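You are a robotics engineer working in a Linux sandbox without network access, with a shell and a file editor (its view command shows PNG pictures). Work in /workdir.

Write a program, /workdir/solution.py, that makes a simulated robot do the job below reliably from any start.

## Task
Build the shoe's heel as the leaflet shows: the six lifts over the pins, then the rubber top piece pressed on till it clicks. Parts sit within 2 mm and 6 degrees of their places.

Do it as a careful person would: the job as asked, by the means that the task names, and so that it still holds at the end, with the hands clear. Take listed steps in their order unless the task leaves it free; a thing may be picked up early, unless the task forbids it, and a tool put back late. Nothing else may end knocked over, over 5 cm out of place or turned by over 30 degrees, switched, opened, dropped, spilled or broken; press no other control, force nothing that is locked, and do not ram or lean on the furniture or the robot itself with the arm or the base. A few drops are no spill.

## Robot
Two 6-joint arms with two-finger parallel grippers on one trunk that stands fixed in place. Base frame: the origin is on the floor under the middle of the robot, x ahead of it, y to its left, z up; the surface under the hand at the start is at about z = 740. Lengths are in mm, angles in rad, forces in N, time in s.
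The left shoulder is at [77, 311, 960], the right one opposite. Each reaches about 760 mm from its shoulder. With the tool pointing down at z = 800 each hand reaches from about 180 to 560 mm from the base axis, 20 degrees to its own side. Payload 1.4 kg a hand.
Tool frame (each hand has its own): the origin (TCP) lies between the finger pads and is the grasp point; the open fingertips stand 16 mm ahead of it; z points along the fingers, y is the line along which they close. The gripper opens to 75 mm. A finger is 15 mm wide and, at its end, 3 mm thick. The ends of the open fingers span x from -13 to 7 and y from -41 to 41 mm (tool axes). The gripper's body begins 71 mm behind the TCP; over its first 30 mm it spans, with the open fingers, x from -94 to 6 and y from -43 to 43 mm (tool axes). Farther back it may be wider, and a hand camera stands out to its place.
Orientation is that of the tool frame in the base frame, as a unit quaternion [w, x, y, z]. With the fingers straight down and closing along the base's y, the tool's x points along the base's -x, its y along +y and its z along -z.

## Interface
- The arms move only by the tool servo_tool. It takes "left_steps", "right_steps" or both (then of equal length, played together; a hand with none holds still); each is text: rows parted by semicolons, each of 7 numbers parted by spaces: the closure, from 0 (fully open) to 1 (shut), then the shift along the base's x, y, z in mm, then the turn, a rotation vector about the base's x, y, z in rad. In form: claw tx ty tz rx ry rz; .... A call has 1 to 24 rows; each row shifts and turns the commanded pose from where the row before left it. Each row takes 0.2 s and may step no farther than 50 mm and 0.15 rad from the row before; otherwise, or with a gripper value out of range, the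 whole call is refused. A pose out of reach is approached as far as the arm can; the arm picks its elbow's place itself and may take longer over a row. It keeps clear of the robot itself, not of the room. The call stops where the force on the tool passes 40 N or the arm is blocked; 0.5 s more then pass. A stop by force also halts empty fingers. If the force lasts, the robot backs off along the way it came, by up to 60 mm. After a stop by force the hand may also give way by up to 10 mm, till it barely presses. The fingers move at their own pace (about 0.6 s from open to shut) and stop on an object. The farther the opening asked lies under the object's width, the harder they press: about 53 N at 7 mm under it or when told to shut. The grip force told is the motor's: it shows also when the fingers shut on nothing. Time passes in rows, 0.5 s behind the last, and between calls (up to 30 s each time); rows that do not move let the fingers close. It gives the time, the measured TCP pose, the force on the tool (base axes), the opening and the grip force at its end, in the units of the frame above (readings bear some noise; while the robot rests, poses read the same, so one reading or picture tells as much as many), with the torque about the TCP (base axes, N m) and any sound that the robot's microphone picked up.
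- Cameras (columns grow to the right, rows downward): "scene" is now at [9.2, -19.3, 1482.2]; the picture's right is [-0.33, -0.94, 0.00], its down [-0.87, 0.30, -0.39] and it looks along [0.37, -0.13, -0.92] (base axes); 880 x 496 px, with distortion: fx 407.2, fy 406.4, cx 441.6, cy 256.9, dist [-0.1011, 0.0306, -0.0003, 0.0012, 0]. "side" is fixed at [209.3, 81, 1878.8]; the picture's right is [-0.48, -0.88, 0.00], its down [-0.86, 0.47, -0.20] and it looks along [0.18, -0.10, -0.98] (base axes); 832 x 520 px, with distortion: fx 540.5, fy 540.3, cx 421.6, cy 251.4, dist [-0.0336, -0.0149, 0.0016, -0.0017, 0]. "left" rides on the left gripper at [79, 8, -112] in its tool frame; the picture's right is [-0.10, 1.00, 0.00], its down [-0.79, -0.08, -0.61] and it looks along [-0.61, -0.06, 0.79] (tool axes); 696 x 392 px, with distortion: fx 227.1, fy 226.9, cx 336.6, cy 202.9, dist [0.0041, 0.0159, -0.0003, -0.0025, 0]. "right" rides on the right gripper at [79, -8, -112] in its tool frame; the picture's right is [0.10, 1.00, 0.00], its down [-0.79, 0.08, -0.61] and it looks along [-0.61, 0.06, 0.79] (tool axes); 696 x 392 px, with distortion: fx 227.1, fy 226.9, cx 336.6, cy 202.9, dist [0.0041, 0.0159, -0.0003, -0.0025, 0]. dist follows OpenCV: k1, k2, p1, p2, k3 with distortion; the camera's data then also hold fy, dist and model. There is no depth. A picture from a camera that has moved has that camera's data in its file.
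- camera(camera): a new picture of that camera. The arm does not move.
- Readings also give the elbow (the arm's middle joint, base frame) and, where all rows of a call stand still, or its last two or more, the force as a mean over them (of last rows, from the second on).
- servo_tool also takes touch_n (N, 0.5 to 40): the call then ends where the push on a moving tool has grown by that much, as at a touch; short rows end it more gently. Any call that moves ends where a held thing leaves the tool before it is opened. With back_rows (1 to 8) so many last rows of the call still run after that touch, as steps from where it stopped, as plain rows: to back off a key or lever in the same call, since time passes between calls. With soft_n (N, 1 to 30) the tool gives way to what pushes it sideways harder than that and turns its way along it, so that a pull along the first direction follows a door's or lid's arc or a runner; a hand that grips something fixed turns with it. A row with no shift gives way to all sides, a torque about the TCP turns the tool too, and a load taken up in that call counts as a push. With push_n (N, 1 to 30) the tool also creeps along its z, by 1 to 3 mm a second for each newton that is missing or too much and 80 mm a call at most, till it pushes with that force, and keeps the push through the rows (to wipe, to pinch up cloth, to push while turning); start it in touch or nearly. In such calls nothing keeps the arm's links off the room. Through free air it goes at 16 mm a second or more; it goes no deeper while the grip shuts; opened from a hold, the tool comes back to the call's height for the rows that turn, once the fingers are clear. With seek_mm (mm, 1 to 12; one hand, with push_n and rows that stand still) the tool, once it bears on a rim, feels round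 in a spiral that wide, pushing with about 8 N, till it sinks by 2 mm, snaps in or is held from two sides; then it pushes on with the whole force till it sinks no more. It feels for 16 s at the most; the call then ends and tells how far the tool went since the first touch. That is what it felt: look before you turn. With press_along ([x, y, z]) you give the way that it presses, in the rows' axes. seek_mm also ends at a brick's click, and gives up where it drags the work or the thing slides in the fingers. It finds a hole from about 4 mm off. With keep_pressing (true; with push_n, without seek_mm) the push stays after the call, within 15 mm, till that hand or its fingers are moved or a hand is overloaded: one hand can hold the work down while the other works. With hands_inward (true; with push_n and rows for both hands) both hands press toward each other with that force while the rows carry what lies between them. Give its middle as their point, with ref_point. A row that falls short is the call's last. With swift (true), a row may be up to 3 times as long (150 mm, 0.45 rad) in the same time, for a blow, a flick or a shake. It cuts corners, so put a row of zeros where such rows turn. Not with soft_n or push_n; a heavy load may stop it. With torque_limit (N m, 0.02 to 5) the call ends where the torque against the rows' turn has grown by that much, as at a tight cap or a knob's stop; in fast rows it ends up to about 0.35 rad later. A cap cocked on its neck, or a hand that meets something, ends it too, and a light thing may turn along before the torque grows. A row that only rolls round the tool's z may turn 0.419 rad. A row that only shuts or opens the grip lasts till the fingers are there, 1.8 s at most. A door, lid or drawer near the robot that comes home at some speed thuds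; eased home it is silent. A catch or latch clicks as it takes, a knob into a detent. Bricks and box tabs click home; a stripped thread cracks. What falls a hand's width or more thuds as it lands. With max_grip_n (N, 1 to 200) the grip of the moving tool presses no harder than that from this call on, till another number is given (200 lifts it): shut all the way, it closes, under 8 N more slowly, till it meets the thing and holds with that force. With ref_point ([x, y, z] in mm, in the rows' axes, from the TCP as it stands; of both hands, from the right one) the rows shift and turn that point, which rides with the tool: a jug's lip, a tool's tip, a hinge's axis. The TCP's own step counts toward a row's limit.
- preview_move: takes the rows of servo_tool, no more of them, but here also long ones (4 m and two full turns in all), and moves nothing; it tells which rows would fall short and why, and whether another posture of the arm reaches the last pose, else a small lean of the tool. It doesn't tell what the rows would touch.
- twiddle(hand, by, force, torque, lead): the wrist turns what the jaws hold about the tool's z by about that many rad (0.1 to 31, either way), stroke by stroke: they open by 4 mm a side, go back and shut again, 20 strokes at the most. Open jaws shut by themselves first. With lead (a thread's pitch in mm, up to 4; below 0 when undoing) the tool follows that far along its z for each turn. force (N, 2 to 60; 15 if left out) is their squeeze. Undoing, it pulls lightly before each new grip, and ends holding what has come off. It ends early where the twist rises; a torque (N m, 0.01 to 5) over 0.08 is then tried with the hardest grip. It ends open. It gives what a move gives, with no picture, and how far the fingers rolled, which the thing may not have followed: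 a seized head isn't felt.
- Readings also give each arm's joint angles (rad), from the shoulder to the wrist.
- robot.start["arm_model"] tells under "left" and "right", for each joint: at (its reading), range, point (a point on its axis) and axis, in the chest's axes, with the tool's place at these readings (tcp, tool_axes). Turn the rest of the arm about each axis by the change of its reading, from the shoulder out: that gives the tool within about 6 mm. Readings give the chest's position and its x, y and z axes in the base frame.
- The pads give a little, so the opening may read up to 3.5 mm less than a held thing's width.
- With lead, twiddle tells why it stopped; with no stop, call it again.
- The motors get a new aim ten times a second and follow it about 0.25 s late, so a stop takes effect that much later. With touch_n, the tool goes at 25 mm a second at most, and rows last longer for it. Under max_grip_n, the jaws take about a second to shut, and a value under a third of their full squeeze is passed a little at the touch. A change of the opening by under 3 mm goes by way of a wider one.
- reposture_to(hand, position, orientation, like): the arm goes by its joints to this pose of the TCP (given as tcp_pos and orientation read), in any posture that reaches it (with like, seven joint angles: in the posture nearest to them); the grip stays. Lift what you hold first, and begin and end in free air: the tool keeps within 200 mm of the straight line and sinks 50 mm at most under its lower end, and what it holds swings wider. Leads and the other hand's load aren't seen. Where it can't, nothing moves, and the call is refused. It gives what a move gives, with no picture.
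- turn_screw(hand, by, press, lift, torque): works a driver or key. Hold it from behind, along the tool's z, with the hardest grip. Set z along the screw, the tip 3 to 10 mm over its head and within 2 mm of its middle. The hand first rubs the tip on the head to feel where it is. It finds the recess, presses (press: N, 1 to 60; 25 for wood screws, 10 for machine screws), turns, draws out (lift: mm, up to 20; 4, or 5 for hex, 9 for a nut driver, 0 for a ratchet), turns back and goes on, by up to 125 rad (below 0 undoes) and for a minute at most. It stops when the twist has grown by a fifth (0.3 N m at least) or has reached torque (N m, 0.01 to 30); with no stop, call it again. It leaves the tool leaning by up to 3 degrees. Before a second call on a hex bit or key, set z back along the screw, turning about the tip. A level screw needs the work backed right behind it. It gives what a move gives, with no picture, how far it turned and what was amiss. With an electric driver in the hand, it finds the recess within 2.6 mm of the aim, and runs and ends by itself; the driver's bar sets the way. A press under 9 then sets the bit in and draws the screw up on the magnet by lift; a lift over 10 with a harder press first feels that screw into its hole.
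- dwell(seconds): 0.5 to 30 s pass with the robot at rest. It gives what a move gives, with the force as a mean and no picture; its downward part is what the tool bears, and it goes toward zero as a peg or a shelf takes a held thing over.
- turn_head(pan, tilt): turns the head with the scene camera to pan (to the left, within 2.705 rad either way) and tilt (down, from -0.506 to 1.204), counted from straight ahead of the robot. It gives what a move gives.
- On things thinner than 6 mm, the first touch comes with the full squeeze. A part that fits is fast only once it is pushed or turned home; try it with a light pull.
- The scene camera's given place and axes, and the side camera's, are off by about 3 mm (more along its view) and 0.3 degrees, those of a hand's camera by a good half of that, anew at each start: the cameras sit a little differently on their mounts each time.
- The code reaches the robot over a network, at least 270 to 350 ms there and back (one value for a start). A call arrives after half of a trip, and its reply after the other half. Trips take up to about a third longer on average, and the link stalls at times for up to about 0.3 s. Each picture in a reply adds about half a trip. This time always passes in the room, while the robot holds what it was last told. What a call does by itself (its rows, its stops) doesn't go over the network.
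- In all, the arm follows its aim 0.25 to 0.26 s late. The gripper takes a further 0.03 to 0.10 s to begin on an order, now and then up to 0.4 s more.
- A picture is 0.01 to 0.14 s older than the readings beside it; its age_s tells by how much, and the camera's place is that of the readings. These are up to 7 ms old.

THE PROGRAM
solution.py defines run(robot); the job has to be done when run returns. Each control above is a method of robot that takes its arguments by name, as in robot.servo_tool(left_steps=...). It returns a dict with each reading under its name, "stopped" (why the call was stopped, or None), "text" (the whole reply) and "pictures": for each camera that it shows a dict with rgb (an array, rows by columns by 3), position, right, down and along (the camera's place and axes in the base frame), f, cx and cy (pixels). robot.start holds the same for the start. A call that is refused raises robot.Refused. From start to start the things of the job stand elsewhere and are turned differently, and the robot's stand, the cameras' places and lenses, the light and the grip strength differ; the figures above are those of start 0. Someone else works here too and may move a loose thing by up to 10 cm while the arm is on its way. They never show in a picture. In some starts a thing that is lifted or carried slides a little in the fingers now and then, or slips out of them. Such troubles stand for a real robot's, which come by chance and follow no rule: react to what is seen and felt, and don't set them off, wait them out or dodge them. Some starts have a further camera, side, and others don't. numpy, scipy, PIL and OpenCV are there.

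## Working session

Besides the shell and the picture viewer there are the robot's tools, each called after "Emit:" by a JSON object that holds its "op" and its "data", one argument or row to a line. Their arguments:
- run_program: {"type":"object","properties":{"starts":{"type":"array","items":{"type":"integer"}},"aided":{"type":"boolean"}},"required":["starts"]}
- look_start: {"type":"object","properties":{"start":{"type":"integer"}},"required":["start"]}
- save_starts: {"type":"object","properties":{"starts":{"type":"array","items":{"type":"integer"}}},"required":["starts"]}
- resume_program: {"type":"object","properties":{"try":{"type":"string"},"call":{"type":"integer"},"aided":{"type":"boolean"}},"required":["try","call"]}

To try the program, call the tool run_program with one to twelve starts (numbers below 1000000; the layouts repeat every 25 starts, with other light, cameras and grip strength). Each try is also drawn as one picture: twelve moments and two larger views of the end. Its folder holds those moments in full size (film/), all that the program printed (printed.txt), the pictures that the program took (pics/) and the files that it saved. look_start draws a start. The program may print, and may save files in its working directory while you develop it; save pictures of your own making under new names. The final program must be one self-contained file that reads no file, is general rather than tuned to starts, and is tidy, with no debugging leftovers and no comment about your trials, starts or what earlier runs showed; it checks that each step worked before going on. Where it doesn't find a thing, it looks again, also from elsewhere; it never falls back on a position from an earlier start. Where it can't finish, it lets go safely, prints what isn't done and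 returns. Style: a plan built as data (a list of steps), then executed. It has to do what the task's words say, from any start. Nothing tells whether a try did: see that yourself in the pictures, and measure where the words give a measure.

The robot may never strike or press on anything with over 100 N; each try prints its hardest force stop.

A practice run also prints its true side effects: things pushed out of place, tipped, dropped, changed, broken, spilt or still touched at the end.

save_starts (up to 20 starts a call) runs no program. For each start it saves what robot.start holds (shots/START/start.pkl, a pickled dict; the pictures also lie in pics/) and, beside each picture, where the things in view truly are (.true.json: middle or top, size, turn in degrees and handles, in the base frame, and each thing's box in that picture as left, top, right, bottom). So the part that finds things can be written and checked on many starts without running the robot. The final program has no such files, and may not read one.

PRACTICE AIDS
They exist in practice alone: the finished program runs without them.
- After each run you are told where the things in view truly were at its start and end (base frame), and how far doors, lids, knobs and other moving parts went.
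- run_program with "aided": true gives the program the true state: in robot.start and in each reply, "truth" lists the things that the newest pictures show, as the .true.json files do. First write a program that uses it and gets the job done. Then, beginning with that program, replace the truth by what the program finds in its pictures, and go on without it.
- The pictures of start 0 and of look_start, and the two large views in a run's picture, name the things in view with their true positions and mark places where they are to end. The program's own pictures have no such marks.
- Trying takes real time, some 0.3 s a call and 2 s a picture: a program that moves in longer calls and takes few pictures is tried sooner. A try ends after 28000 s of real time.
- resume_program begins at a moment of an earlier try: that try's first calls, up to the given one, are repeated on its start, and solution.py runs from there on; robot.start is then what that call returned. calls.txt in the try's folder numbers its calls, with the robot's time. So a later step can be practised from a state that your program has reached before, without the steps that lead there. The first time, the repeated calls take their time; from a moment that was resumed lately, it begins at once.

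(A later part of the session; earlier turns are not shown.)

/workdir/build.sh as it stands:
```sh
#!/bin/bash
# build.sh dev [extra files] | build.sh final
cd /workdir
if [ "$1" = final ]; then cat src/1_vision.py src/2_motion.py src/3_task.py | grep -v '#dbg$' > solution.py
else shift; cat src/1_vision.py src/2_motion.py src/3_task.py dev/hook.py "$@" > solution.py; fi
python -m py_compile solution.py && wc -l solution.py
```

```bash
cd /workdir; export OMP_NUM_THREADS=1 OPENBLAS_NUM_THREADS=1; cat dev/after.py dev/hook.py dev/fault.py; ls runs | tail -20; python dev/after.py 016_start0:280 016_start2:352 016_start3:88 016_start4:102 016_start5:92
```

```text
# first right-hand picture and head crop after each given call
exec(open('dev/dv.py').read())
ims=[]
for a in sys.argv[1:]:
    r,c=a.split(':'); L=pickle.load(open(f'runs/{r}/log.pkl','rb')); c=int(c)
    i=next(i for i in range(c,len(L)) if L[i][0]=='camera' and L[i][1]['camera']=='right'); im=L[i][2]['pictures']['right']['rgb'][::-1,::-1,::-1][60:360,210:510]
    ims.append(cv2.putText(np.ascontiguousarray(im),f'{r} {i}',(3,14),0,0.5,(0,255,255),1))
    i=next((i for i in range(c,len(L)) if L[i][0]=='camera' and L[i][1]['camera']=='scene'),None)
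    if i:
        v=View(L[i][2]['pictures']['scene']); x,y=v.project(np.array([490,-40,820.])).astype(int)
        ims.append(cv2.resize(L[i][2]['pictures']['scene']['rgb'][y-60:y+60,x-60:x+60,::-1],(300,300),interpolation=cv2.INTER_CUBIC))
cv2.imwrite('tmp/a.png',grid(ims,4))


# ---- dev only
import pickle, os, sys
np.set_printoptions(precision=2,suppress=True,linewidth=200)
TRUTH={}
def truth(name):
    t=TRUTH.get(name.split()[0])
    return '' if t is None else 'true %s %.0f %s'%(t['centre'],(t['yaw']+270)%360-180,t['tilt'])
def fmt(T): return '%s %s'%(T[:3,3],angles_of(T).round(1))
class Proxy:
    def __init__(s,robot,replay=None,upto=0):
        s.r=robot; s.count=0; s.upto=upto; s.Refused=getattr(robot,'Refused',Exception)
        s.old=pickle.load(open(replay,'rb')) if replay else None
        s.start=s.old[0][2] if replay else robot.start; s.log=[('start',{},s.start)]
    def __getattr__(s,name):
        def call(**kw):
            s.count+=1
            if s.count<=s.upto:
                n,k,r=s.old[s.count]
                assert n==name,(s.count,n,name)
            else: r=getattr(s.r,name)(**kw)
            s.log.append((name,kw,r))
            if name=='camera':
                TRUTH.clear(); TRUTH.update({t['name'].split()[0]:t for t in r.get('truth',[]) if 'tray' not in t['name']})
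            for l in r.get('text','').split('\n'):
                if any(w in l for w in ('sound','click','thud','hear')): print('   SOUND',l)
            return r
        return call
_run=run
def run(robot):
    p=Proxy(robot,*globals().get('REPLAY',()))
    import io,contextlib
    buf=io.StringIO()
    try:
        with contextlib.redirect_stdout(buf): globals().get('EXP',_run)(p)
    finally:
        open('out.txt','w').write(buf.getvalue())
        print('\n'.join(l[:150] for l in buf.getvalue().split('\n') if l.startswith(('Setback','Not done','FAULT','   OFF'))))
        print('end: calls',p.count,'t',[r['t'] for n,k,r in p.log if 't' in r][-1]); pickle.dump(p.log,open('log.pkl','wb'))

# ---- fault injection: FAULTS[start fingerprint] chosen from the shoe position
_play=Arm.play; STATE={'step':None,'rows':0,'done':set()}
def _wrap(name):
    f=getattr(Job,name)
    def g(s,*a,**k):
        part=next((x for x in a if isinstance(x,Part)),None)
        if part: STATE['part']=part
        old=STATE['step'],STATE['rows']; STATE.update(step=name,rows=0)
        try: return f(s,*a,**k)
        finally: STATE['step'],STATE['rows']=old
    g.__name__=name; setattr(Job,name,g)
for _n in ('fetch','put_down','carry','thread','feel_for_holes','seat','press'): _wrap(_n)
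def play(s,poses,**o):
    for key in PLAN:
        layer,step,row=key
        if key not in STATE['done'] and s.hold is not None and s.opening<62 and STATE.get('part') is PARTS[layer] and STATE['step']==step and STATE['rows']+len(poses)>row:
            STATE['done'].add(key); k=max(0,row-STATE['rows'])
            if k: _play(s,poses[:k])
            c=s.closure; s.closure=1-(s.opening+9)/75; _play(s,[s.aim]*5); print('FAULT',PARTS[layer].name[:3],step,row,s.side,s.tool[:3,3].round()); s.closure=c; _play(s,[s.aim]*4)
            raise Setback('injected slip')
    STATE['rows']+=len(poses); _play(s,poses,**o)
Arm.play=play
_run2=run
def run(robot):
    global PLAN
    rng=np.random.default_rng(int(abs(robot.start['pictures']['scene']['position'][0])*1000+robot.start['right_tcp_pos'][0]*10))
    PLAN=[]
    for layer in LAYERS:
        step=rng.choice(STEPS)
        if step=='put_down' and layer in (0,2,5): step='carry'
        PLAN.append((layer,str(step),int(rng.integers(0,{'carry':18,'put_down':14,'thread':12,'feel_for_holes':30,'seat':3}[step]))))
    _run2(robot)
LAYERS=range(7); STEPS=['carry','carry','put_down','thread','feel_for_holes']
013_start5
014_start1
015_start10
015_start11
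015_start13
015_start14
015_start15
015_start26
015_start27
015_start29
015_start6
015_start7
015_start8
015_start9
016_start0
016_start1
016_start2
016_start3
016_start4
016_start5
```

View /workdir/tmp/a.png

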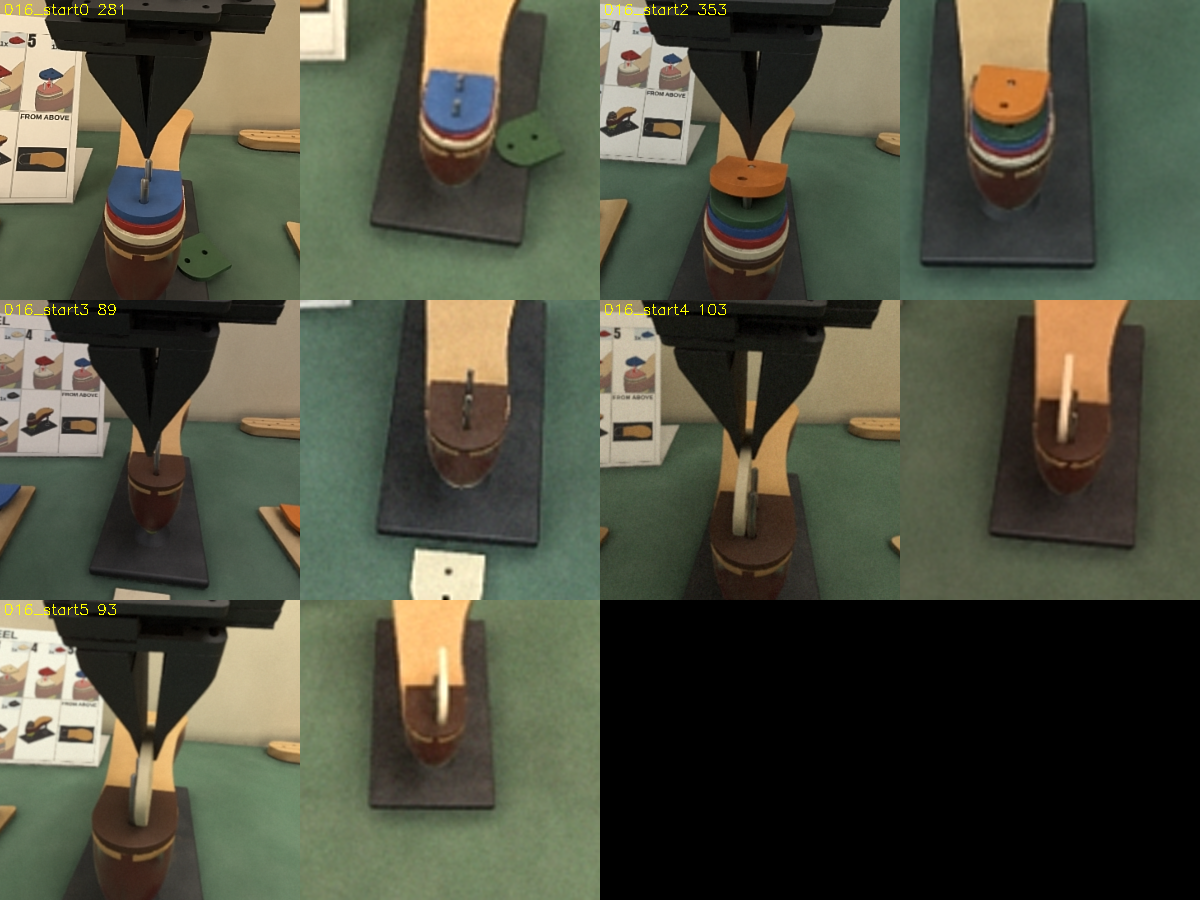

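```bash
cd /workdir; ./build.sh dev; cat dev/stats.py dev/stats2.py
```

```text
1140 solution.py
import sys,re,glob,numpy as np
def nums(s): return np.array(list(map(float,re.findall(r'-?\d+\.?\d*(?:e-?\d+)?',s))))
for f in sorted(sum((glob.glob(f'/workdir/runs/{a}*/out.txt') for a in sys.argv[1:]),[])):
    step=''; out=[]; feel={}; seat=[]; z=[]; press=0; notes=[]
    for l in open(f):
        if l.startswith('=='): step=l.split()[1]; part=l.split()[2][:3]
        elif l.startswith('  hold'):
            v=nums(l)
            if np.abs(v[1:4]).max()>3 or np.abs(v[4:7]).max()>3.5 or v[7]<0.55: notes.append(f'{part}/{step} hold {v[1:8]}')
        elif l.startswith('   feel'): feel[part]=feel.get(part,0)+1
        elif l.startswith('   sinks'): notes.append(part+' sinks')
        elif l.startswith('  SEATED'): z.append(nums(l)[2])
        elif l.startswith('  press'): press=nums(l)[0]
        elif l.startswith('  heel') and nums(l)[6]<0.55: notes.append(f'{part}/{step} heel {nums(l)[6]}')
    print(f.split('/')[-2],'feel',list(feel.values()),'z',np.round(z).astype(int),'press',press,'; '.join(notes))
import sys,re,glob,numpy as np
np.set_printoptions(precision=2,suppress=True,linewidth=170)
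def nums(s): return np.array(list(map(float,re.findall(r'-?\d+\.?\d*(?:e-?\d+)?',s))))
R=[]
for f in sorted(sum((glob.glob(f'/workdir/runs/{a}*/out.txt') for a in sys.argv[1:]),[])):
    L=open(f).read().split('\n')
    for i,l in enumerate(L):
        if l.startswith('== thread'): part=l.split()[2][:3]
        if l.startswith('   start'):
            s=nums(l); F=[]
            for m in L[i+1:]:
                if m.startswith('   feel'): F.append(nums(m)[2:5])
                elif not m.startswith(('   sinks','   SOUND')): break
            R.append((part=='rub',*s,*F[0],*F[-1],len(F)))
            if len(F)>1: print(f.split('/')[-2],part,s,F[0],F[-1],len(F))
R=np.array(R)
for rub in (0,1):
    for one in (1,0):
        Q=R[(R[:,0]==rub)&((R[:,-1]==1)==one)]; print('rub',rub,'first',one,len(Q),Q.mean(0)[1:],Q.std(0)[1:])
```

Emit:
{"op": "run_program", "data": {
  "starts": [1000,2001,3002,4003,5004,6005,7006,8007,9008,10009,11010,12011],
  "aided": true
}}

```text
start 1000: the program ran to its end; ended at 678 s after 322 calls; force stops 0; side effects: none; picture: runs/017_start1000/film.png
truly, at the start (base frame, mm): upturned shoe middle [575.0, -56.0, 820.0], turned -99.0 degrees; brown heel lift middle [524.0, -373.0, 761.0], turned -97.0 degrees; cream heel lift middle [458.0, 256.0, 761.0], turned -95.0 degrees; red heel lift middle [461.0, -261.0, 761.0], turned -90.0 degrees; blue heel lift middle [563.0, 177.0, 761.0], turned -88.0 degrees; green heel lift middle [472.0, 166.0, 761.0], turned -73.0 degrees; orange heel lift middle [552.0, -286.0, 761.0], turned -114.0 degrees; rubber top piece middle [553.0, 268.0, 762.0], turned -83.0 degrees; heel lift board middle [492.0, -317.0, 749.0], turned -105.0 degrees; cream tray middle [383.0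, 735.0, 757.0], turned -90.0 degrees; heel lift board middle [508.0, 216.0, 749.0], turned -83.0 degrees
truly, at the end (base frame, mm): upturned shoe middle [575.0, -56.0, 820.0], turned -99.0 degrees; brown heel lift middle [485.0, -42.0, 861.0], turned -99.0 degrees; cream heel lift middle [485.0, -42.0, 867.0], turned -99.0 degrees; red heel lift middle [486.0, -42.0, 873.0], turned -99.0 degrees; blue heel lift middle [487.0, -43.0, 879.0], turned -99.0 degrees; green heel lift middle [488.0, -43.0, 885.0], turned -98.0 degrees; orange heel lift middle [489.0, -42.0, 891.0], turned -99.0 degrees; rubber top piece middle [490.0, -43.0, 899.0], turned -99.0 degrees; heel lift board middle [492.0, -317.0, 749.0], turned -105.0 degrees; cream tray middle [383.0, 735.0, 757.0], turned -90.0 degrees; heel lift board middle [508.0, 216.0, 749.0], turned -83.0 degrees
   OFF AIM [-4.92 -7.41 -8.94 -0.02  0.02  0.  ]
end: calls 322 t 677.4

start 2001: the program ran to its end; ended at 562 s after 280 calls; force stops 0; side effects: none; picture: runs/017_start2001/film.png
truly, at the start (base frame, mm): upturned shoe middle [575.0, -43.0, 820.0], turned -105.0 degrees; brown heel lift middle [539.0, -358.0, 761.0], turned -85.0 degrees; cream heel lift middle [466.0, 280.0, 761.0], turned -115.0 degrees; red heel lift middle [454.0, -261.0, 761.0], turned -78.0 degrees; blue heel lift middle [537.0, 170.0, 761.0], turned -108.0 degrees; green heel lift middle [449.0, 190.0, 761.0], turned -93.0 degrees; orange heel lift middle [548.0, -268.0, 761.0], turned -102.0 degrees; rubber top piece middle [560.0, 259.0, 762.0], turned -103.0 degrees; heel lift board middle [496.0, -310.0, 749.0], turned -93.0 degrees; cream tray middle [383.0, 735.0, 757.0], turned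 -90.0 degrees; heel lift board middle [500.0, 225.0, 749.0], turned -103.0 degrees
truly, at the end (base frame, mm): upturned shoe middle [575.0, -43.0, 820.0], turned -105.0 degrees; brown heel lift middle [487.0, -20.0, 861.0], turned -105.0 degrees; cream heel lift middle [487.0, -20.0, 867.0], turned -104.0 degrees; red heel lift middle [488.0, -20.0, 873.0], turned -105.0 degrees; blue heel lift middle [489.0, -21.0, 879.0], turned -104.0 degrees; green heel lift middle [489.0, -21.0, 885.0], turned -104.0 degrees; orange heel lift middle [490.0, -21.0, 891.0], turned -104.0 degrees; rubber top piece middle [491.0, -21.0, 899.0], turned -105.0 degrees; heel lift board middle [496.0, -310.0, 749.0], turned -93.0 degrees; cream tray middle [383.0, 735.0, 757.0], turned -90.0 degrees; heel lift board middle [500.0, 225.0, 749.0], turned -103.0 degrees

end: calls 280 t 562.2

start 3002: the program ran to its end; ended at 616 s after 297 calls; force stops 0; side effects: none; picture: runs/017_start3002/film.png
truly, at the start (base frame, mm): upturned shoe middle [574.0, -13.0, 820.0], turned -91.0 degrees; brown heel lift middle [518.0, -376.0, 761.0], turned -96.0 degrees; cream heel lift middle [450.0, 258.0, 761.0], turned -88.0 degrees; red heel lift middle [453.0, -264.0, 761.0], turned -89.0 degrees; blue heel lift middle [563.0, 191.0, 761.0], turned -81.0 degrees; green heel lift middle [474.0, 170.0, 761.0], turned -66.0 degrees; orange heel lift middle [545.0, -289.0, 761.0], turned -113.0 degrees; rubber top piece middle [544.0, 281.0, 762.0], turned -76.0 degrees; heel lift board middle [505.0, 224.0, 749.0], turned -76.0 degrees; heel lift board middle [485.0, -320.0, 749.0], turned -104.0 degrees
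truly, at the end (base frame, mm): upturned shoe middle [574.0, -13.0, 820.0], turned -91.0 degrees; brown heel lift middle [483.0, -11.0, 861.0], turned -91.0 degrees; cream heel lift middle [483.0, -12.0, 867.0], turned -91.0 degrees; red heel lift middle [485.0, -11.0, 873.0], turned -91.0 degrees; blue heel lift middle [485.0, -12.0, 879.0], turned -90.0 degrees; green heel lift middle [486.0, -12.0, 885.0], turned -89.0 degrees; orange heel lift middle [486.0, -11.0, 891.0], turned -91.0 degrees; rubber top piece middle [488.0, -12.0, 899.0], turned -90.0 degrees; heel lift board middle [485.0, -320.0, 749.0], turned -104.0 degrees; cream tray middle [383.0, 735.0, 757.0], turned -90.0 degrees; heel lift board middle [505.0, 224.0, 749.0], turned -76.0 degrees

end: calls 297 t 615.6

start 4003: the program ran to its end; ended at 628 s after 304 calls; force stops 0; side effects: none; picture: runs/017_start4003/film.png
truly, at the start (base frame, mm): upturned shoe middle [582.0, -55.0, 820.0], turned -96.0 degrees; brown heel lift middle [531.0, -350.0, 761.0], turned -79.0 degrees; cream heel lift middle [455.0, 263.0, 761.0], turned -97.0 degrees; red heel lift middle [436.0, -262.0, 761.0], turned -72.0 degrees; blue heel lift middle [556.0, 178.0, 761.0], turned -90.0 degrees; green heel lift middle [465.0, 172.0, 761.0], turned -75.0 degrees; orange heel lift middle [531.0, -259.0, 761.0], turned -96.0 degrees; rubber top piece middle [551.0, 271.0, 762.0], turned -85.0 degrees; heel lift board middle [482.0, -307.0, 749.0], turned -87.0 degrees; cream tray middle [383.0, 735.0, 757.0], turned -90.0 degrees; heel lift board middle [504.0, 221.0, 749.0], turned -85.0 degrees
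truly, at the end (base frame, mm): upturned shoe middle [582.0, -55.0, 820.0], turned -96.0 degrees; brown heel lift middle [491.0, -46.0, 861.0], turned -95.0 degrees; cream heel lift middle [491.0, -46.0, 867.0], turned -96.0 degrees; red heel lift middle [492.0, -46.0, 873.0], turned -95.0 degrees; blue heel lift middle [494.0, -45.0, 879.0], turned -95.0 degrees; green heel lift middle [494.0, -46.0, 885.0], turned -95.0 degrees; orange heel lift middle [495.0, -46.0, 891.0], turned -96.0 degrees; rubber top piece middle [496.0, -46.0, 899.0], turned -95.0 degrees; heel lift board middle [482.0, -307.0, 749.0], turned -87.0 degrees; cream tray middle [383.0, 735.0, 757.0], turned -90.0 degrees; heel lift board middle [504.0, 221.0, 749.0], turned -85.0 degrees

end: calls 304 t 628.1

start 5004: the program ran to its end; ended at 624 s after 303 calls; force stops 0; side effects: none; picture: runs/017_start5004/film.png
truly, at the start (base frame, mm): upturned shoe middle [571.0, -61.0, 820.0], turned -96.0 degrees; brown heel lift middle [559.0, -366.0, 761.0], turned -66.0 degrees; cream heel lift middle [460.0, 273.0, 761.0], turned -108.0 degrees; red heel lift middle [446.0, -303.0, 761.0], turned -59.0 degrees; blue heel lift middle [544.0, 171.0, 761.0], turned -101.0 degrees; green heel lift middle [453.0, 182.0, 761.0], turned -86.0 degrees; orange heel lift middle [537.0, -277.0, 761.0], turned -83.0 degrees; rubber top piece middle [556.0, 263.0, 762.0], turned -96.0 degrees; heel lift board middle [502.0, -335.0, 749.0], turned -74.0 degrees; cream tray middle [383.0, 735.0, 757.0], turned -90.0 degrees; heel lift board middle [501.0, 222.0, 749.0], turned -96.0 degrees
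truly, at the end (base frame, mm): upturned shoe middle [571.0, -61.0, 820.0], turned -96.0 degrees; brown heel lift middle [479.0, -51.0, 861.0], turned -96.0 degrees; cream heel lift middle [480.0, -51.0, 867.0], turned -95.0 degrees; red heel lift middle [481.0, -51.0, 873.0], turned -96.0 degrees; blue heel lift middle [482.0, -51.0, 879.0], turned -95.0 degrees; green heel lift middle [483.0, -51.0, 885.0], turned -95.0 degrees; orange heel lift middle [484.0, -52.0, 891.0], turned -96.0 degrees; rubber top piece middle [485.0, -52.0, 899.0], turned -97.0 degrees; heel lift board middle [502.0, -335.0, 749.0], turned -74.0 degrees; cream tray middle [383.0, 735.0, 757.0], turned -90.0 degrees; heel lift board middle [501.0, 222.0, 749.0], turned -96.0 degrees

end: calls 303 t 624.0

start 6005: the program ran to its end; ended at 621 s after 296 calls; force stops 0; side effects: none; picture: runs/017_start6005/film.png
truly, at the start (base frame, mm): upturned shoe middle [594.0, -27.0, 820.0], turned -90.0 degrees; brown heel lift middle [578.0, -372.0, 761.0], turned -74.0 degrees; cream heel lift middle [484.0, 277.0, 761.0], turned -95.0 degrees; red heel lift middle [475.0, -294.0, 761.0], turned -67.0 degrees; blue heel lift middle [588.0, 197.0, 761.0], turned -88.0 degrees; green heel lift middle [498.0, 186.0, 761.0], turned -73.0 degrees; orange heel lift middle [569.0, -281.0, 761.0], turned -91.0 degrees; rubber top piece middle [579.0, 289.0, 762.0], turned -83.0 degrees; heel lift board middle [525.0, -333.0, 749.0], turned -82.0 degrees; cream tray middle [433.0, 735.0, 757.0], turned -90.0 degrees
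truly, at the end (base frame, mm): upturned shoe middle [594.0, -27.0, 820.0], turned -90.0 degrees; brown heel lift middle [503.0, -26.0, 861.0], turned -91.0 degrees; cream heel lift middle [503.0, -27.0, 867.0], turned -90.0 degrees; red heel lift middle [504.0, -27.0, 873.0], turned -90.0 degrees; blue heel lift middle [505.0, -27.0, 879.0], turned -90.0 degrees; green heel lift middle [506.0, -27.0, 885.0], turned -90.0 degrees; orange heel lift middle [507.0, -27.0, 891.0], turned -90.0 degrees; rubber top piece middle [508.0, -27.0, 899.0], turned -90.0 degrees; heel lift board middle [525.0, -333.0, 749.0], turned -82.0 degrees; cream tray middle [433.0, 735.0, 757.0], turned -90.0 degrees; heel lift board middle [534.0, 237.0, 749.0], turned -83.0 degrees

end: calls 296 t 621.2

start 7006: the program ran to its end; ended at 640 s after 312 calls; force stops 0; side effects: none; picture: runs/017_start7006/film.png
truly, at the start (base frame, mm): upturned shoe middle [579.0, -32.0, 820.0], turned -88.0 degrees; brown heel lift middle [546.0, -350.0, 761.0], turned -67.0 degrees; cream heel lift middle [462.0, 259.0, 761.0], turned -108.0 degrees; red heel lift middle [435.0, -284.0, 761.0], turned -60.0 degrees; blue heel lift middle [545.0, 157.0, 761.0], turned -101.0 degrees; green heel lift middle [455.0, 168.0, 761.0], turned -86.0 degrees; orange heel lift middle [527.0, -261.0, 761.0], turned -84.0 degrees; rubber top piece middle [558.0, 248.0, 762.0], turned -96.0 degrees; heel lift board middle [490.0, -317.0, 749.0], turned -75.0 degrees; cream tray middle [383.0, 735.0, 757.0], turned -90.0 degrees; heel lift board middle [502.0, 208.0, 749.0], turned -96.0 degrees
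truly, at the end (base frame, mm): upturned shoe middle [579.0, -32.0, 820.0], turned -88.0 degrees; brown heel lift middle [488.0, -34.0, 861.0], turned -88.0 degrees; cream heel lift middle [488.0, -35.0, 867.0], turned -88.0 degrees; red heel lift middle [489.0, -35.0, 873.0], turned -87.0 degrees; blue heel lift middle [490.0, -35.0, 879.0], turned -87.0 degrees; green heel lift middle [491.0, -35.0, 885.0], turned -87.0 degrees; orange heel lift middle [492.0, -35.0, 891.0], turned -87.0 degrees; rubber top piece middle [492.0, -35.0, 899.0], turned -88.0 degrees; heel lift board middle [490.0, -317.0, 749.0], turned -75.0 degrees; cream tray middle [383.0, 735.0, 757.0], turned -90.0 degrees; heel lift board middle [502.0, 208.0, 749.0], turned -96.0 degrees
Setback: the left arm stopped: stopped in row 2 (left hand): the held thing left the tool; the commanded pose is now the measured one
end: calls 312 t 640.2

start 8007: the program ran to its end; ended at 602 s after 301 calls; force stops 0; side effects: none; picture: runs/017_start8007/film.png
truly, at the start (base frame, mm): upturned shoe middle [585.0, -38.0, 820.0], turned -88.0 degrees; brown heel lift middle [544.0, -360.0, 761.0], turned -74.0 degrees; cream heel lift middle [471.0, 271.0, 761.0], turned -104.0 degrees; red heel lift middle [442.0, -280.0, 761.0], turned -67.0 degrees; blue heel lift middle [562.0, 176.0, 761.0], turned -97.0 degrees; green heel lift middle [471.0, 180.0, 761.0], turned -82.0 degrees; orange heel lift middle [536.0, -269.0, 761.0], turned -91.0 degrees; rubber top piece middle [567.0, 268.0, 762.0], turned -92.0 degrees; heel lift board middle [492.0, -321.0, 749.0], turned -82.0 degrees; cream tray middle [383.0, 735.0, 757.0], turned -90.0 degrees
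truly, at the end (base frame, mm): upturned shoe middle [585.0, -38.0, 820.0], turned -88.0 degrees; brown heel lift middle [494.0, -41.0, 861.0], turned -88.0 degrees; cream heel lift middle [494.0, -41.0, 867.0], turned -88.0 degrees; red heel lift middle [495.0, -41.0, 873.0], turned -88.0 degrees; blue heel lift middle [497.0, -41.0, 879.0], turned -87.0 degrees; green heel lift middle [498.0, -41.0, 885.0], turned -87.0 degrees; orange heel lift middle [497.0, -41.0, 891.0], turned -87.0 degrees; rubber top piece middle [499.0, -41.0, 899.0], turned -88.0 degrees; heel lift board middle [492.0, -321.0, 749.0], turned -82.0 degrees; cream tray middle [383.0, 735.0, 757.0], turned -90.0 degrees; heel lift board middle [515.0, 224.0, 749.0], turned -92.0 degrees

end: calls 301 t 602.2

start 9008: the program ran to its end; ended at 694 s after 332 calls; force stops 0; side effects: none; picture: runs/017_start9008/film.png
truly, at the start (base frame, mm): upturned shoe middle [582.0, -35.0, 820.0], turned -99.0 degrees; brown heel lift middle [525.0, -346.0, 761.0], turned -81.0 degrees; cream heel lift middle [434.0, 285.0, 761.0], turned -97.0 degrees; red heel lift middle [433.0, -255.0, 761.0], turned -74.0 degrees; blue heel lift middle [536.0, 201.0, 761.0], turned -90.0 degrees; green heel lift middle [445.0, 194.0, 761.0], turned -75.0 degrees; orange heel lift middle [528.0, -255.0, 761.0], turned -98.0 degrees; rubber top piece middle [530.0, 293.0, 762.0], turned -85.0 degrees; cream tray middle [383.0, 735.0, 757.0], turned -90.0 degrees; heel lift board middle [478.0, -301.0, 749.0], turned -89.0 degrees; heel lift board middle [483.0, 243.0, 749.0], turned -85.0 degrees
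truly, at the end (base frame, mm): upturned shoe middle [582.0, -35.0, 820.0], turned -99.0 degrees; brown heel lift middle [492.0, -20.0, 861.0], turned -100.0 degrees; cream heel lift middle [492.0, -21.0, 867.0], turned -100.0 degrees; red heel lift middle [494.0, -21.0, 873.0], turned -100.0 degrees; blue heel lift middle [494.0, -21.0, 879.0], turned -100.0 degrees; green heel lift middle [495.0, -21.0, 885.0], turned -100.0 degrees; orange heel lift middle [496.0, -21.0, 891.0], turned -100.0 degrees; rubber top piece middle [497.0, -21.0, 899.0], turned -99.0 degrees; heel lift board middle [478.0, -301.0, 749.0], turned -89.0 degrees; cream tray middle [383.0, 735.0, 757.0], turned -90.0 degrees; heel lift board middle [483.0, 243.0, 749.0], turned -85.0 degrees
Setback: the cream lift is not where it was seen
end: calls 332 t 693.8

start 10009: the program ran to its end; ended at 692 s after 345 calls; force stops 0; side effects: none; picture: runs/017_start10009/film.png
truly, at the start (base frame, mm): upturned shoe middle [573.0, -60.0, 820.0], turned -88.0 degrees; brown heel lift middle [546.0, -338.0, 761.0], turned -74.0 degrees; cream heel lift middle [468.0, 287.0, 761.0], turned -103.0 degrees; red heel lift middle [444.0, -258.0, 761.0], turned -67.0 degrees; blue heel lift middle [560.0, 193.0, 761.0], turned -96.0 degrees; green heel lift middle [469.0, 196.0, 761.0], turned -81.0 degrees; orange heel lift middle [538.0, -247.0, 761.0], turned -91.0 degrees; rubber top piece middle [564.0, 286.0, 762.0], turned -91.0 degrees; heel lift board middle [494.0, -299.0, 749.0], turned -82.0 degrees; cream tray middle [383.0, 735.0, 757.0], turned -90.0 degrees; heel lift board middle [512.0, 241.0, 749.0], turned -91.0 degrees
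truly, at the end (base frame, mm): upturned shoe middle [573.0, -60.0, 820.0], turned -88.0 degrees; brown heel lift middle [481.0, -64.0, 861.0], turned -88.0 degrees; cream heel lift middle [482.0, -63.0, 867.0], turned -88.0 degrees; red heel lift middle [483.0, -64.0, 873.0], turned -88.0 degrees; blue heel lift middle [484.0, -64.0, 879.0], turned -88.0 degrees; green heel lift middle [484.0, -64.0, 885.0], turned -88.0 degrees; orange heel lift middle [485.0, -63.0, 891.0], turned -87.0 degrees; rubber top piece middle [486.0, -63.0, 899.0], turned -87.0 degrees; heel lift board middle [494.0, -299.0, 749.0], turned -82.0 degrees; cream tray middle [383.0, 735.0, 757.0], turned -90.0 degrees; heel lift board middle [512.0, 241.0, 749.0], turned -91.0 degrees
Setback: the green lift is not where it was seen
end: calls 345 t 691.6

start 11010: the program ran to its end; ended at 675 s after 333 calls; force stops 0; side effects: none; picture: runs/017_start11010/film.png
truly, at the start (base frame, mm): upturned shoe middle [576.0, -40.0, 820.0], turned -78.0 degrees; brown heel lift middle [539.0, -352.0, 761.0], turned -71.0 degrees; cream heel lift middle [442.0, 269.0, 761.0], turned -98.0 degrees; red heel lift middle [433.0, -279.0, 761.0], turned -64.0 degrees; blue heel lift middle [542.0, 184.0, 761.0], turned -91.0 degrees; green heel lift middle [451.0, 178.0, 761.0], turned -76.0 degrees; orange heel lift middle [526.0, -262.0, 761.0], turned -88.0 degrees; rubber top piece middle [538.0, 276.0, 762.0], turned -86.0 degrees; cream tray middle [383.0, 735.0, 757.0], turned -90.0 degrees; heel lift board middle [485.0, -316.0, 749.0], turned -79.0 degrees; heel lift board middle [490.0, 227.0, 749.0], turned -86.0 degrees
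truly, at the end (base frame, mm): upturned shoe middle [576.0, -40.0, 820.0], turned -78.0 degrees; brown heel lift middle [486.0, -59.0, 861.0], turned -77.0 degrees; cream heel lift middle [487.0, -59.0, 867.0], turned -77.0 degrees; red heel lift middle [488.0, -59.0, 873.0], turned -78.0 degrees; blue heel lift middle [488.0, -59.0, 879.0], turned -77.0 degrees; green heel lift middle [489.0, -58.0, 885.0], turned -78.0 degrees; orange heel lift middle [491.0, -58.0, 891.0], turned -77.0 degrees; rubber top piece middle [491.0, -58.0, 899.0], turned -78.0 degrees; heel lift board middle [485.0, -316.0, 749.0], turned -79.0 degrees; cream tray middle [383.0, 735.0, 757.0], turned -90.0 degrees; heel lift board middle [490.0, 227.0, 749.0], turned -86.0 degrees
Setback: the cream lift is not where it was seen
end: calls 333 t 675.1

start 12011: the program ran to its end; ended at 579 s after 290 calls; force stops 0; side effects: none; picture: runs/017_start12011/film.png
truly, at the start (base frame, mm): upturned shoe middle [577.0, -52.0, 820.0], turned -95.0 degrees; brown heel lift middle [541.0, -355.0, 761.0], turned -88.0 degrees; cream heel lift middle [453.0, 281.0, 761.0], turned -107.0 degrees; red heel lift middle [461.0, -253.0, 761.0], turned -81.0 degrees; blue heel lift middle [539.0, 182.0, 761.0], turned -100.0 degrees; green heel lift middle [448.0, 190.0, 761.0], turned -85.0 degrees; orange heel lift middle [555.0, -265.0, 761.0], turned -105.0 degrees; rubber top piece middle [549.0, 274.0, 762.0], turned -95.0 degrees; heel lift board middle [500.0, -304.0, 749.0], turned -96.0 degrees; cream tray middle [383.0, 735.0, 757.0], turned -90.0 degrees; heel lift board middle [494.0, 232.0, 749.0], turned -95.0 degrees
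truly, at the end (base frame, mm): upturned shoe middle [577.0, -52.0, 820.0], turned -95.0 degrees; brown heel lift middle [486.0, -44.0, 861.0], turned -95.0 degrees; cream heel lift middle [487.0, -44.0, 867.0], turned -95.0 degrees; red heel lift middle [488.0, -44.0, 873.0], turned -95.0 degrees; blue heel lift middle [488.0, -44.0, 879.0], turned -95.0 degrees; green heel lift middle [489.0, -44.0, 885.0], turned -95.0 degrees; orange heel lift middle [490.0, -45.0, 891.0], turned -95.0 degrees; rubber top piece middle [491.0, -44.0, 899.0], turned -94.0 degrees; heel lift board middle [500.0, -304.0, 749.0], turned -96.0 degrees; cream tray middle [383.0, 735.0, 757.0], turned -90.0 degrees; heel lift board middle [494.0, 232.0, 749.0], turned -95.0 degrees

end: calls 290 t 578.5
```

```bash
cd /workdir; export OMP_NUM_THREADS=1 OPENBLAS_NUM_THREADS=1; python dev/stats.py 017; grep -n -B14 -A22 "Setback" runs/017_start7006/out.txt | cut -c1-190; for s in 9008 10009 11010; do grep -B4 -A6 Setback runs/017_start$s/out.txt | cut -c1-190; done
```

```text
017_start1000 feel [1, 1, 1, 1, 1, 1, 24] z [-1 -1 -1 -1 -1  0  1] press 22.0 
017_start10009 feel [6, 1, 1, 1, 1, 1, 1] z [-1 -1 -1 -1 -2 -1  0] press 22.0 
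017_start11010 feel [3, 1, 1, 1, 1, 1, 1] z [-1 -1 -1 -1 -1  0  0] press 22.0 
017_start12011 feel [1, 2, 1, 1, 3, 1, 1] z [-1 -1 -1 -1 -2  0  0] press 22.0 
017_start2001 feel [1, 1, 1, 1, 1, 1, 1] z [-1  0 -1  0  0  1  1] press 22.0 
017_start3002 feel [1, 1, 1, 1, 1, 1, 1] z [-2 -2 -1 -1 -1 -1  0] press 22.0 cre/carry hold [-2.36  1.43 -0.35  0.2  -5.   -0.1   0.71]
017_start4003 feel [7, 1, 1, 1, 1, 1, 1] z [-1 -1 -1 -1 -2 -1 -1] press 22.0 cre/carry hold [-2.5   0.66 -0.42  0.5  -4.5   0.1   0.79]
017_start5004 feel [1, 2, 1, 1, 1, 1, 1] z [-1 -1 -1 -1 -2 -1  0] press 22.0 cre/carry hold [ 0.05  0.01 -0.02  0.2  -4.8   0.2   0.8 ]
017_start6005 feel [1, 1, 2, 1, 2, 1, 1] z [-1 -1 -1 -1 -2 -1  0] press 22.0 
017_start7006 feel [1, 1, 1, 1, 1, 1, 1] z [-1 -1 -1 -1 -1  0  1] press 22.0 
017_start8007 feel [1, 1, 1, 1, 1, 1, 1] z [-1 -1 -1 -1 -1 -1  0] press 22.0 
017_start9008 feel [1, 1, 1, 1, 1, 1, 1] z [ 0  0  0  0 -1 -1  0] press 22.0 bro/carry hold [-0.58 -0.32  1.75 -3.6  -0.2  -0.1   0.85]
28-  rel [ 0.67  0.21 -9.28] [ 0.  -0.5  0. ] true [487.0, -35.0, 892.0] 2 1
29-  seat [  1.4    0.74 -39.38] -40.0 [-7.  -4.5 -1.8]
30-== check brown lift call 31
31-  heel [487.48 -39.42 856.86] [0.4 2.1 2.8] 0.89
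32-  SEATED [ 1.48  0.52 -0.94] [-0.1  0.4 -0.4] 0.55 true [488.0, -34.0, 861.0] 2 0
33-== withdraw brown lift call 32
34-== find_shoe cream lift call 34
35-shoe [481.02 -22.68 862.77] [0.4 0.7 2.3] 0.89
36-== fetch cream lift call 36
37-locate cream lift [458.14 273.95 758.  ] [  0.   0. -20.] [0.87] true [462.0, 259.0, 761.0] -18 0
38-relay [(0, 'left', array([180.,  20., 180.]), '[350.   0. 740.] [0.  0.  2.3]')]
39-  sight left [465.52 255.83 759.11] [  0.5  -1.5 -16.4] 0.86 true [462.0, 259.0, 761.0] -18 0
40-  sight left [463.61 255.33 760.18] [  0.5  -1.3 -16.3] 0.86 true [462.0, 259.0, 761.0] -18 0
41-   settle [0.25 0.11 0.66]
42:Setback: the left arm stopped: stopped in row 2 (left hand): the held thing left the tool; the commanded pose is now the measured one
43-== free_hands None call 46
44-== find_shoe cream lift call 51
45-shoe [481.09 -22.64 862.6 ] [0.3 0.8 2.3] 0.88
46-== fetch cream lift call 53
47-locate cream lift [456.14 273.95 758.  ] [  0.   0. -20.] [0.86] true [460.0, 258.0, 761.0] -19 0
48-relay [(0, 'left', array([180.,  20., 180.]), '[350.   0. 740.] [0.  0.  2.3]')]
49-  sight left [463.38 255.91 759.51] [  0.6  -1.3 -16.8] 0.88 true [460.0, 258.0, 761.0] -19 0
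50-  sight left [461.54 254.91 760.21] [  0.6  -1.3 -16.5] 0.84 true [460.0, 258.0, 761.0] -19 0
51-   settle [-0.36  0.49 -1.67]
52-   settle [ 0.74  0.39 -0.67]
53-  put down True [350.79   0.57 745.88] [0.  0.2 2.2]
54-locate cream lift [338.15  24.   758.  ] [0. 0. 0.] [0.89] true [351.0, 12.0, 743.0] 0 0
55-  sight right [349.31   6.05 737.7 ] [-0.5  3.6  0.9] 0.80 true [351.0, 12.0, 743.0] 0 0
56-  sight right [351.86   7.34 738.99] [-0.4  3.6  0.6] 0.66 true [351.0, 12.0, 743.0] 0 0
57-   settle [1.48 2.3  0.06]
58-   settle [ 0.18  0.8  -0.04]
59-== carry cream lift call 83
60-  hold 54.1 [0.48 1.45 0.26] [ 0.1 -0.5  0.1] 0.74 tip [ 4.81 -0.55 -0.31]
61-  heel [486.62 -39.7  857.2 ] [0.2 3.2 2.5] 0.72
62-  rel [-0.85  1.37 17.19] [ 0.2 -1.2  0.3] true [485.0, -33.0, 919.0] 2 1
63-== thread cream lift call 87
64-   settle [-1.24  0.57 -2.42]
  put down True [350.03  -2.16 744.69] [-0.  -0.3 -9.6]
locate cream lift [346.14  11.96 758.  ] [  0.   0. -15.] [0.87] true [352.0, 7.0, 743.0] -13 0
  sight right [345.27  18.87 740.99] [  1.6   2.2 -11.9] 0.80 true [352.0, 7.0, 743.0] -13 0
  sight right [344.45  20.08 738.94] [ 1.4  2.8 -3.4] 0.04 true [288.0, 44.0, 743.0] -13 0
Setback: the cream lift is not where it was seen
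== free_hands None call 64
== find_shoe cream lift call 69
shoe [490.33 -14.8  863.39] [ 0.1  0.3 -9.6] 0.90
== fetch cream lift call 71
locate cream lift [282.14  49.96 758.  ] [  0.   0. -15.] [0.87] true [288.0, 44.0, 743.0] -13 0
relay [(15, 'left', array([-180.,   20.,   90.]), '[350.   0. 740.] [ 0.   0.  -9.5]')]
  put down True [351.36  -1.12 741.85] [-0.  -0.   2.4]
locate green lift [341.61  -2.21 758.  ] [0. 0. 5.] [0.74] true [353.0, 1.0, 743.0] 4 0
  sight right [352.    14.43 744.9 ] [ 1.2 -2.2  3.5] 0.68 true [353.0, 1.0, 743.0] 4 0
  sight right [358.74   9.22 746.16] [3.3 2.5 6.7] 0.08 true [307.0, 86.0, 743.0] 3 0
Setback: the green lift is not where it was seen
== free_hands None call 199
== find_shoe green lift call 204
shoe [478.57 -66.   862.81] [-0.3  0.3  2.1] 0.84
== fetch green lift call 206
locate green lift [297.61  81.79 758.  ] [0. 0. 5.] [0.74] true [307.0, 86.0, 743.0] 3 0
relay [(15, 'left', array([-180.,   20.,   90.]), '[350.   0. 740.] [0.  0.  2.1]')]
  put down True [350.45  -1.32 747.12] [-0.1  0.2 12.1]
locate cream lift [348.14  16.04 758.  ] [ 0.  0. 15.] [0.87] true [351.0, 12.0, 743.0] 13 0
  sight right [348.48  23.61 744.8 ] [ 2.5 -0.5 11.5] 0.79 true [351.0, 12.0, 743.0] 13 0
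  sight right [340.78  15.7  743.31] [ 2.9 -4.1 16.8] 0.02 true [287.0, -28.0, 743.0] 15 0
Setback: the cream lift is not where it was seen
== free_hands None call 67
== find_shoe cream lift call 72
shoe [491.04 -55.21 861.64] [ 0.1  0.2 12.5] 0.86
== fetch cream lift call 74
locate cream lift [286.14 -23.96 758.  ] [ 0.  0. 15.] [0.88] true [287.0, -28.0, 743.0] 15 0
relay [(15, 'left', array([-180.,   20.,   90.]), '[350.   0. 740.] [ 0.   0.  12.5]')]
```

```bash
cd /workdir; grep -n -A75 "^FAULT cre" runs/016_start3/out.txt | cut -c1-200; cat dev/t7.py dev/dv.py dev/t_dry.py
```

```text
59:FAULT cre carry 12 right [421. -34. 934.]
60-Setback: injected slip
61-== free_hands None call 88
62-== find_shoe cream lift call 93
63-shoe [491.8  -49.   863.67] [-0.3 -1.1 -5.9] 0.81
64-== fetch cream lift call 95
65-locate cream lift [404.15 -36.01 758.  ] [ 0.  0. -5.] [0.89] true [414.0, -34.0, 743.0] -6 0
66-  sight right [414.76 -27.39 741.21] [ 1.7  0.8 -8.7] 0.80 true [414.0, -34.0, 743.0] -6 0
67-  sight right [415.18 -29.77 741.44] [ 1.7  0.9 -9.1] 0.59 true [414.0, -34.0, 743.0] -6 0
68-   settle [4.71 5.31 8.82]
69-   settle [5.51 5.91 7.92]
70-   settle [5.21 5.61 7.62]
71-   settle [5.41 5.71 7.52]
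72-Setback: the cream lift is not held by its rim
73-== free_hands None call 106
74-Setback: the right arm stopped: stopped in row 5 (right hand): the held thing left the tool; the commanded pose is now the measured one
75-== free_hands None call 108
76-== find_shoe cream lift call 113
77-shoe [488.54 -48.73 865.33] [-0.3  0.6 -5.8] 0.85
78-== fetch cream lift call 115
79-locate cream lift [404.15 -36.01 758.  ] [ 0.  0. -5.] [0.89] true [414.0, -34.0, 743.0] -6 0
80-  sight right [414.69 -27.28 741.34] [ 1.6  0.9 -8.6] 0.81 true [414.0, -34.0, 743.0] -6 0
81-  sight right [415.29 -29.86 741.53] [ 1.7  1.  -8.8] 0.61 true [414.0, -34.0, 743.0] -6 0
82-   settle [4.78 4.89 8.63]
83-   settle [5.78 5.39 7.83]
84-   settle [4.78 5.29 7.73]
85-   settle [5.28 5.59 7.03]
86-Setback: the cream lift is not held by its rim
87-== free_hands None call 126
88-Setback: the right arm stopped: stopped in row 5 (right hand): the held thing left the tool; the commanded pose is now the measured one
89-== free_hands None call 128
90-== find_shoe cream lift call 133
91-shoe [488.64 -48.24 865.55] [-0.3  0.7 -5.8] 0.85
92-== fetch cream lift call 135
93-locate cream lift [404.15 -36.01 758.  ] [ 0.  0. -5.] [0.89] true [414.0, -34.0, 743.0] -6 0
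94-  sight right [414.65 -27.61 741.06] [ 1.5  0.9 -8.7] 0.79 true [414.0, -34.0, 743.0] -6 0
95-  sight right [415.35 -29.96 741.54] [ 1.7  0.9 -8.8] 0.62 true [414.0, -34.0, 743.0] -6 0
96-   settle [4.73 3.59 8.71]
97-   settle [4.83 4.29 8.21]
98-   settle [5.33 4.99 7.61]
99-   settle [5.53 5.39 7.11]
100-Setback: the cream lift is not held by its rim
101-== free_hands None call 146
102-Setback: the right arm stopped: stopped in row 5 (right hand): the held thing left the tool; the commanded pose is now the measured one
103-== free_hands None call 148
104-== find_shoe cream lift call 153
105-shoe [489.21 -47.9  865.26] [-0.3  0.7 -5.8] 0.83
106-== fetch cream lift call 155
107-locate cream lift [404.15 -36.01 758.  ] [ 0.  0. -5.] [0.89] true [414.0, -34.0, 743.0] -6 0
108-  sight right [414.46 -27.32 741.24] [ 1.7  0.9 -8.7] 0.79 true [414.0, -34.0, 743.0] -6 0
109-  sight right [415.45 -29.6  741.32] [ 1.7  0.8 -8.9] 0.59 true [414.0, -34.0, 743.0] -6 0
110-   settle [7.25 6.33 9.03]
111-   settle [7.75 6.73 8.23]
112-   settle [6.85 6.83 8.03]
113-   settle [7.25 7.23 7.53]
114-Setback: the cream lift is not held by its rim
115-== free_hands None call 166
116-Setback: the right arm stopped: stopped in row 5 (right hand): the held thing left the tool; the commanded pose is now the measured one
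117-== free_hands None call 168
118-Not done: cream lift, red lift, blue lift, green lift, orange lift, rubber top piece
# locate + find_shoe with a stack, from logged scenes
exec(open('dev/dv.py').read()); exec(open('src/3_task.py').read())
class R: pass
S=[];Q=[]
for r,i,pic,T in pickle.load(open('tmp/scenes.pkl','rb'))[int(sys.argv[1])::2]:
    v=View(pic); shoe=Shoe(); shoe.stack=[p for p in PARTS if p.name.split()[0] in T and T[p.name.split()[0]]['centre'][2]>850]
    if shoe.stack: shoe.stack=list(PARTS[:max(p.layer for p in shoe.stack)+1])
    t=T['upturned']; G=pose_of((*t['centre'][:2],SEAT_Z),yaw=t['yaw']+90)@pose_of((-92,0,0))
    f=survey_shoe(v,shoe); S.append((len(shoe.stack),f.support,*twist_between(G,f.pose)[:3],gap_between(G,f.pose)[1]))
    top=Chart(v,SEAT_Z+25); on=box_distance(transform(inverse(f.pose),top.places),*SHOE_BOXES[0])<5
    for p in PARTS:
        g=top.find(p,on); is_top=bool(shoe.stack) and p is shoe.stack[-1]
        if is_top or p not in shoe.stack: Q.append((p.layer,is_top,g.support,*gap_between(G@pose_of((0,0,p.seat)),g.pose)))
S=np.array(S);Q=np.array(Q)
for k in np.unique(S[:,0]): print('stack',k,'support',S[S[:,0]==k,1].min().round(2),'mean',S[S[:,0]==k,2:].mean(0),'max',abs(S[S[:,0]==k,2:]).max(0))
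for k in range(7):
    a=Q[(Q[:,0]==k)&(Q[:,1]==1)]; b=Q[(Q[:,0]==k)&(Q[:,1]==0)]
    print(k,'top',len(a),*( (a[:,2].min().round(2),a[:,3:].max(0)) if len(a) else ()),'false',b[:,2].max().round(2))
exec(open('/workdir/src/1_vision.py').read()); exec(open('/workdir/src/2_motion.py').read())
import pickle, json, time, sys
sys.path.insert(0,'/workdir/dev'); from mont import grid
np.set_printoptions(precision=2,suppress=True,linewidth=170)
def fmt(T): return '%s %s'%(T[:3,3],angles_of(T).round(1))
def fake(side,reading):
    a=Arm.__new__(Arm); a.side=side; a.reading=reading; return a
def overlay(v,items,crop=None,sc=3,flip=True,reach=2):
    sets=[]
    for model,pose,B in items:
        E,px,n=visible_edges(v,model,pose,B); o,s=nearest_edges(v,px,n,E[:,7:],reach); sets.append((px,o,s))
    if crop is None:
        al=np.vstack([s[0] for s in sets]); crop=(*np.maximum(al.min(0)-10,0).astype(int),*(al.max(0)+10).astype(int))
    im=cv2.resize((255*(v.rgb[crop[1]:crop[3],crop[0]:crop[2],::-1]/255)**0.8).astype(np.uint8),None,fx=sc,fy=sc,interpolation=cv2.INTER_CUBIC)
    for px,o,s in sets:
        for p,a,b in zip(px,o,s):
            q=(p-crop[:2]+.5)*sc-.5; cv2.circle(im,(int(round(q[0])),int(round(q[1]))),1,(255,255,0) if abs(a)<0.4 and b>2 else (0,255,255) if abs(a)<0.8 and b>2 else (0,0,255),-1)
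    return np.ascontiguousarray(im[::-1,::-1]) if flip else im

def dview(d):
    a=fake(d['side'],d['reading']); v=View(d['pic']); v.eye+=a.tool[:3,:3]@d['err']; return v,a
exec(open('dev/dv.py').read()); exec(open('src/3_task.py').read())
class R: pass
for i in list(range(16)):
    r=R(); r.start=pickle.load(open(f'shots/{i}/start.pkl','rb')); j=Job(r)
    tr={}
    for c in ('scene','side','left','right'):
        try: tr.update({t['name'].split()[0]:t for t in (lambda d:d if isinstance(d,list) else d['things'])(json.load(open(f'shots/{i}/pics/000_{c}.true.json')))})
        except FileNotFoundError: pass
    t=tr['upturned']; S=pose_of((*t['centre'][:2],859),yaw=t['yaw']+90)@pose_of((-92,0,0)); j.shoe_pose=S
    for lean in range(20,48,4):
        if all(j.right.reaches(S@pose_of((15,0,z))@grip_on(BROWN,lean)) for z in (0,75)): break
    out=[]
    t0=time.time()
    for p in PARTS:
        t=tr.get(p.name.split()[0])
        if not t: out.append('?'); continue
        P=pose_of((*t['centre'][:2],758),yaw=t['yaw']+90)
        if j.can_work_at(j.right,P@grip_on(p,lean)): out.append('R%.0f'%j.clearance(P@grip_on(p,lean))); continue
        out.append('L'+str([l for l in (0,10,20,30,40) if j.can_work_at(j.left,P@grip_on(p,l))]))
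    Q=pose_of((320,0,740),yaw=angles_of(S)[2])
    print(i,fmt(S),lean,*out,'| spot',j.can_work_at(j.right,Q@grip_on(p,lean)),[l for l in (0,10,20,30,40) if j.can_work_at(j.left,Q@grip_on(p,l))],'%.1fs'%(time.time()-t0))
```

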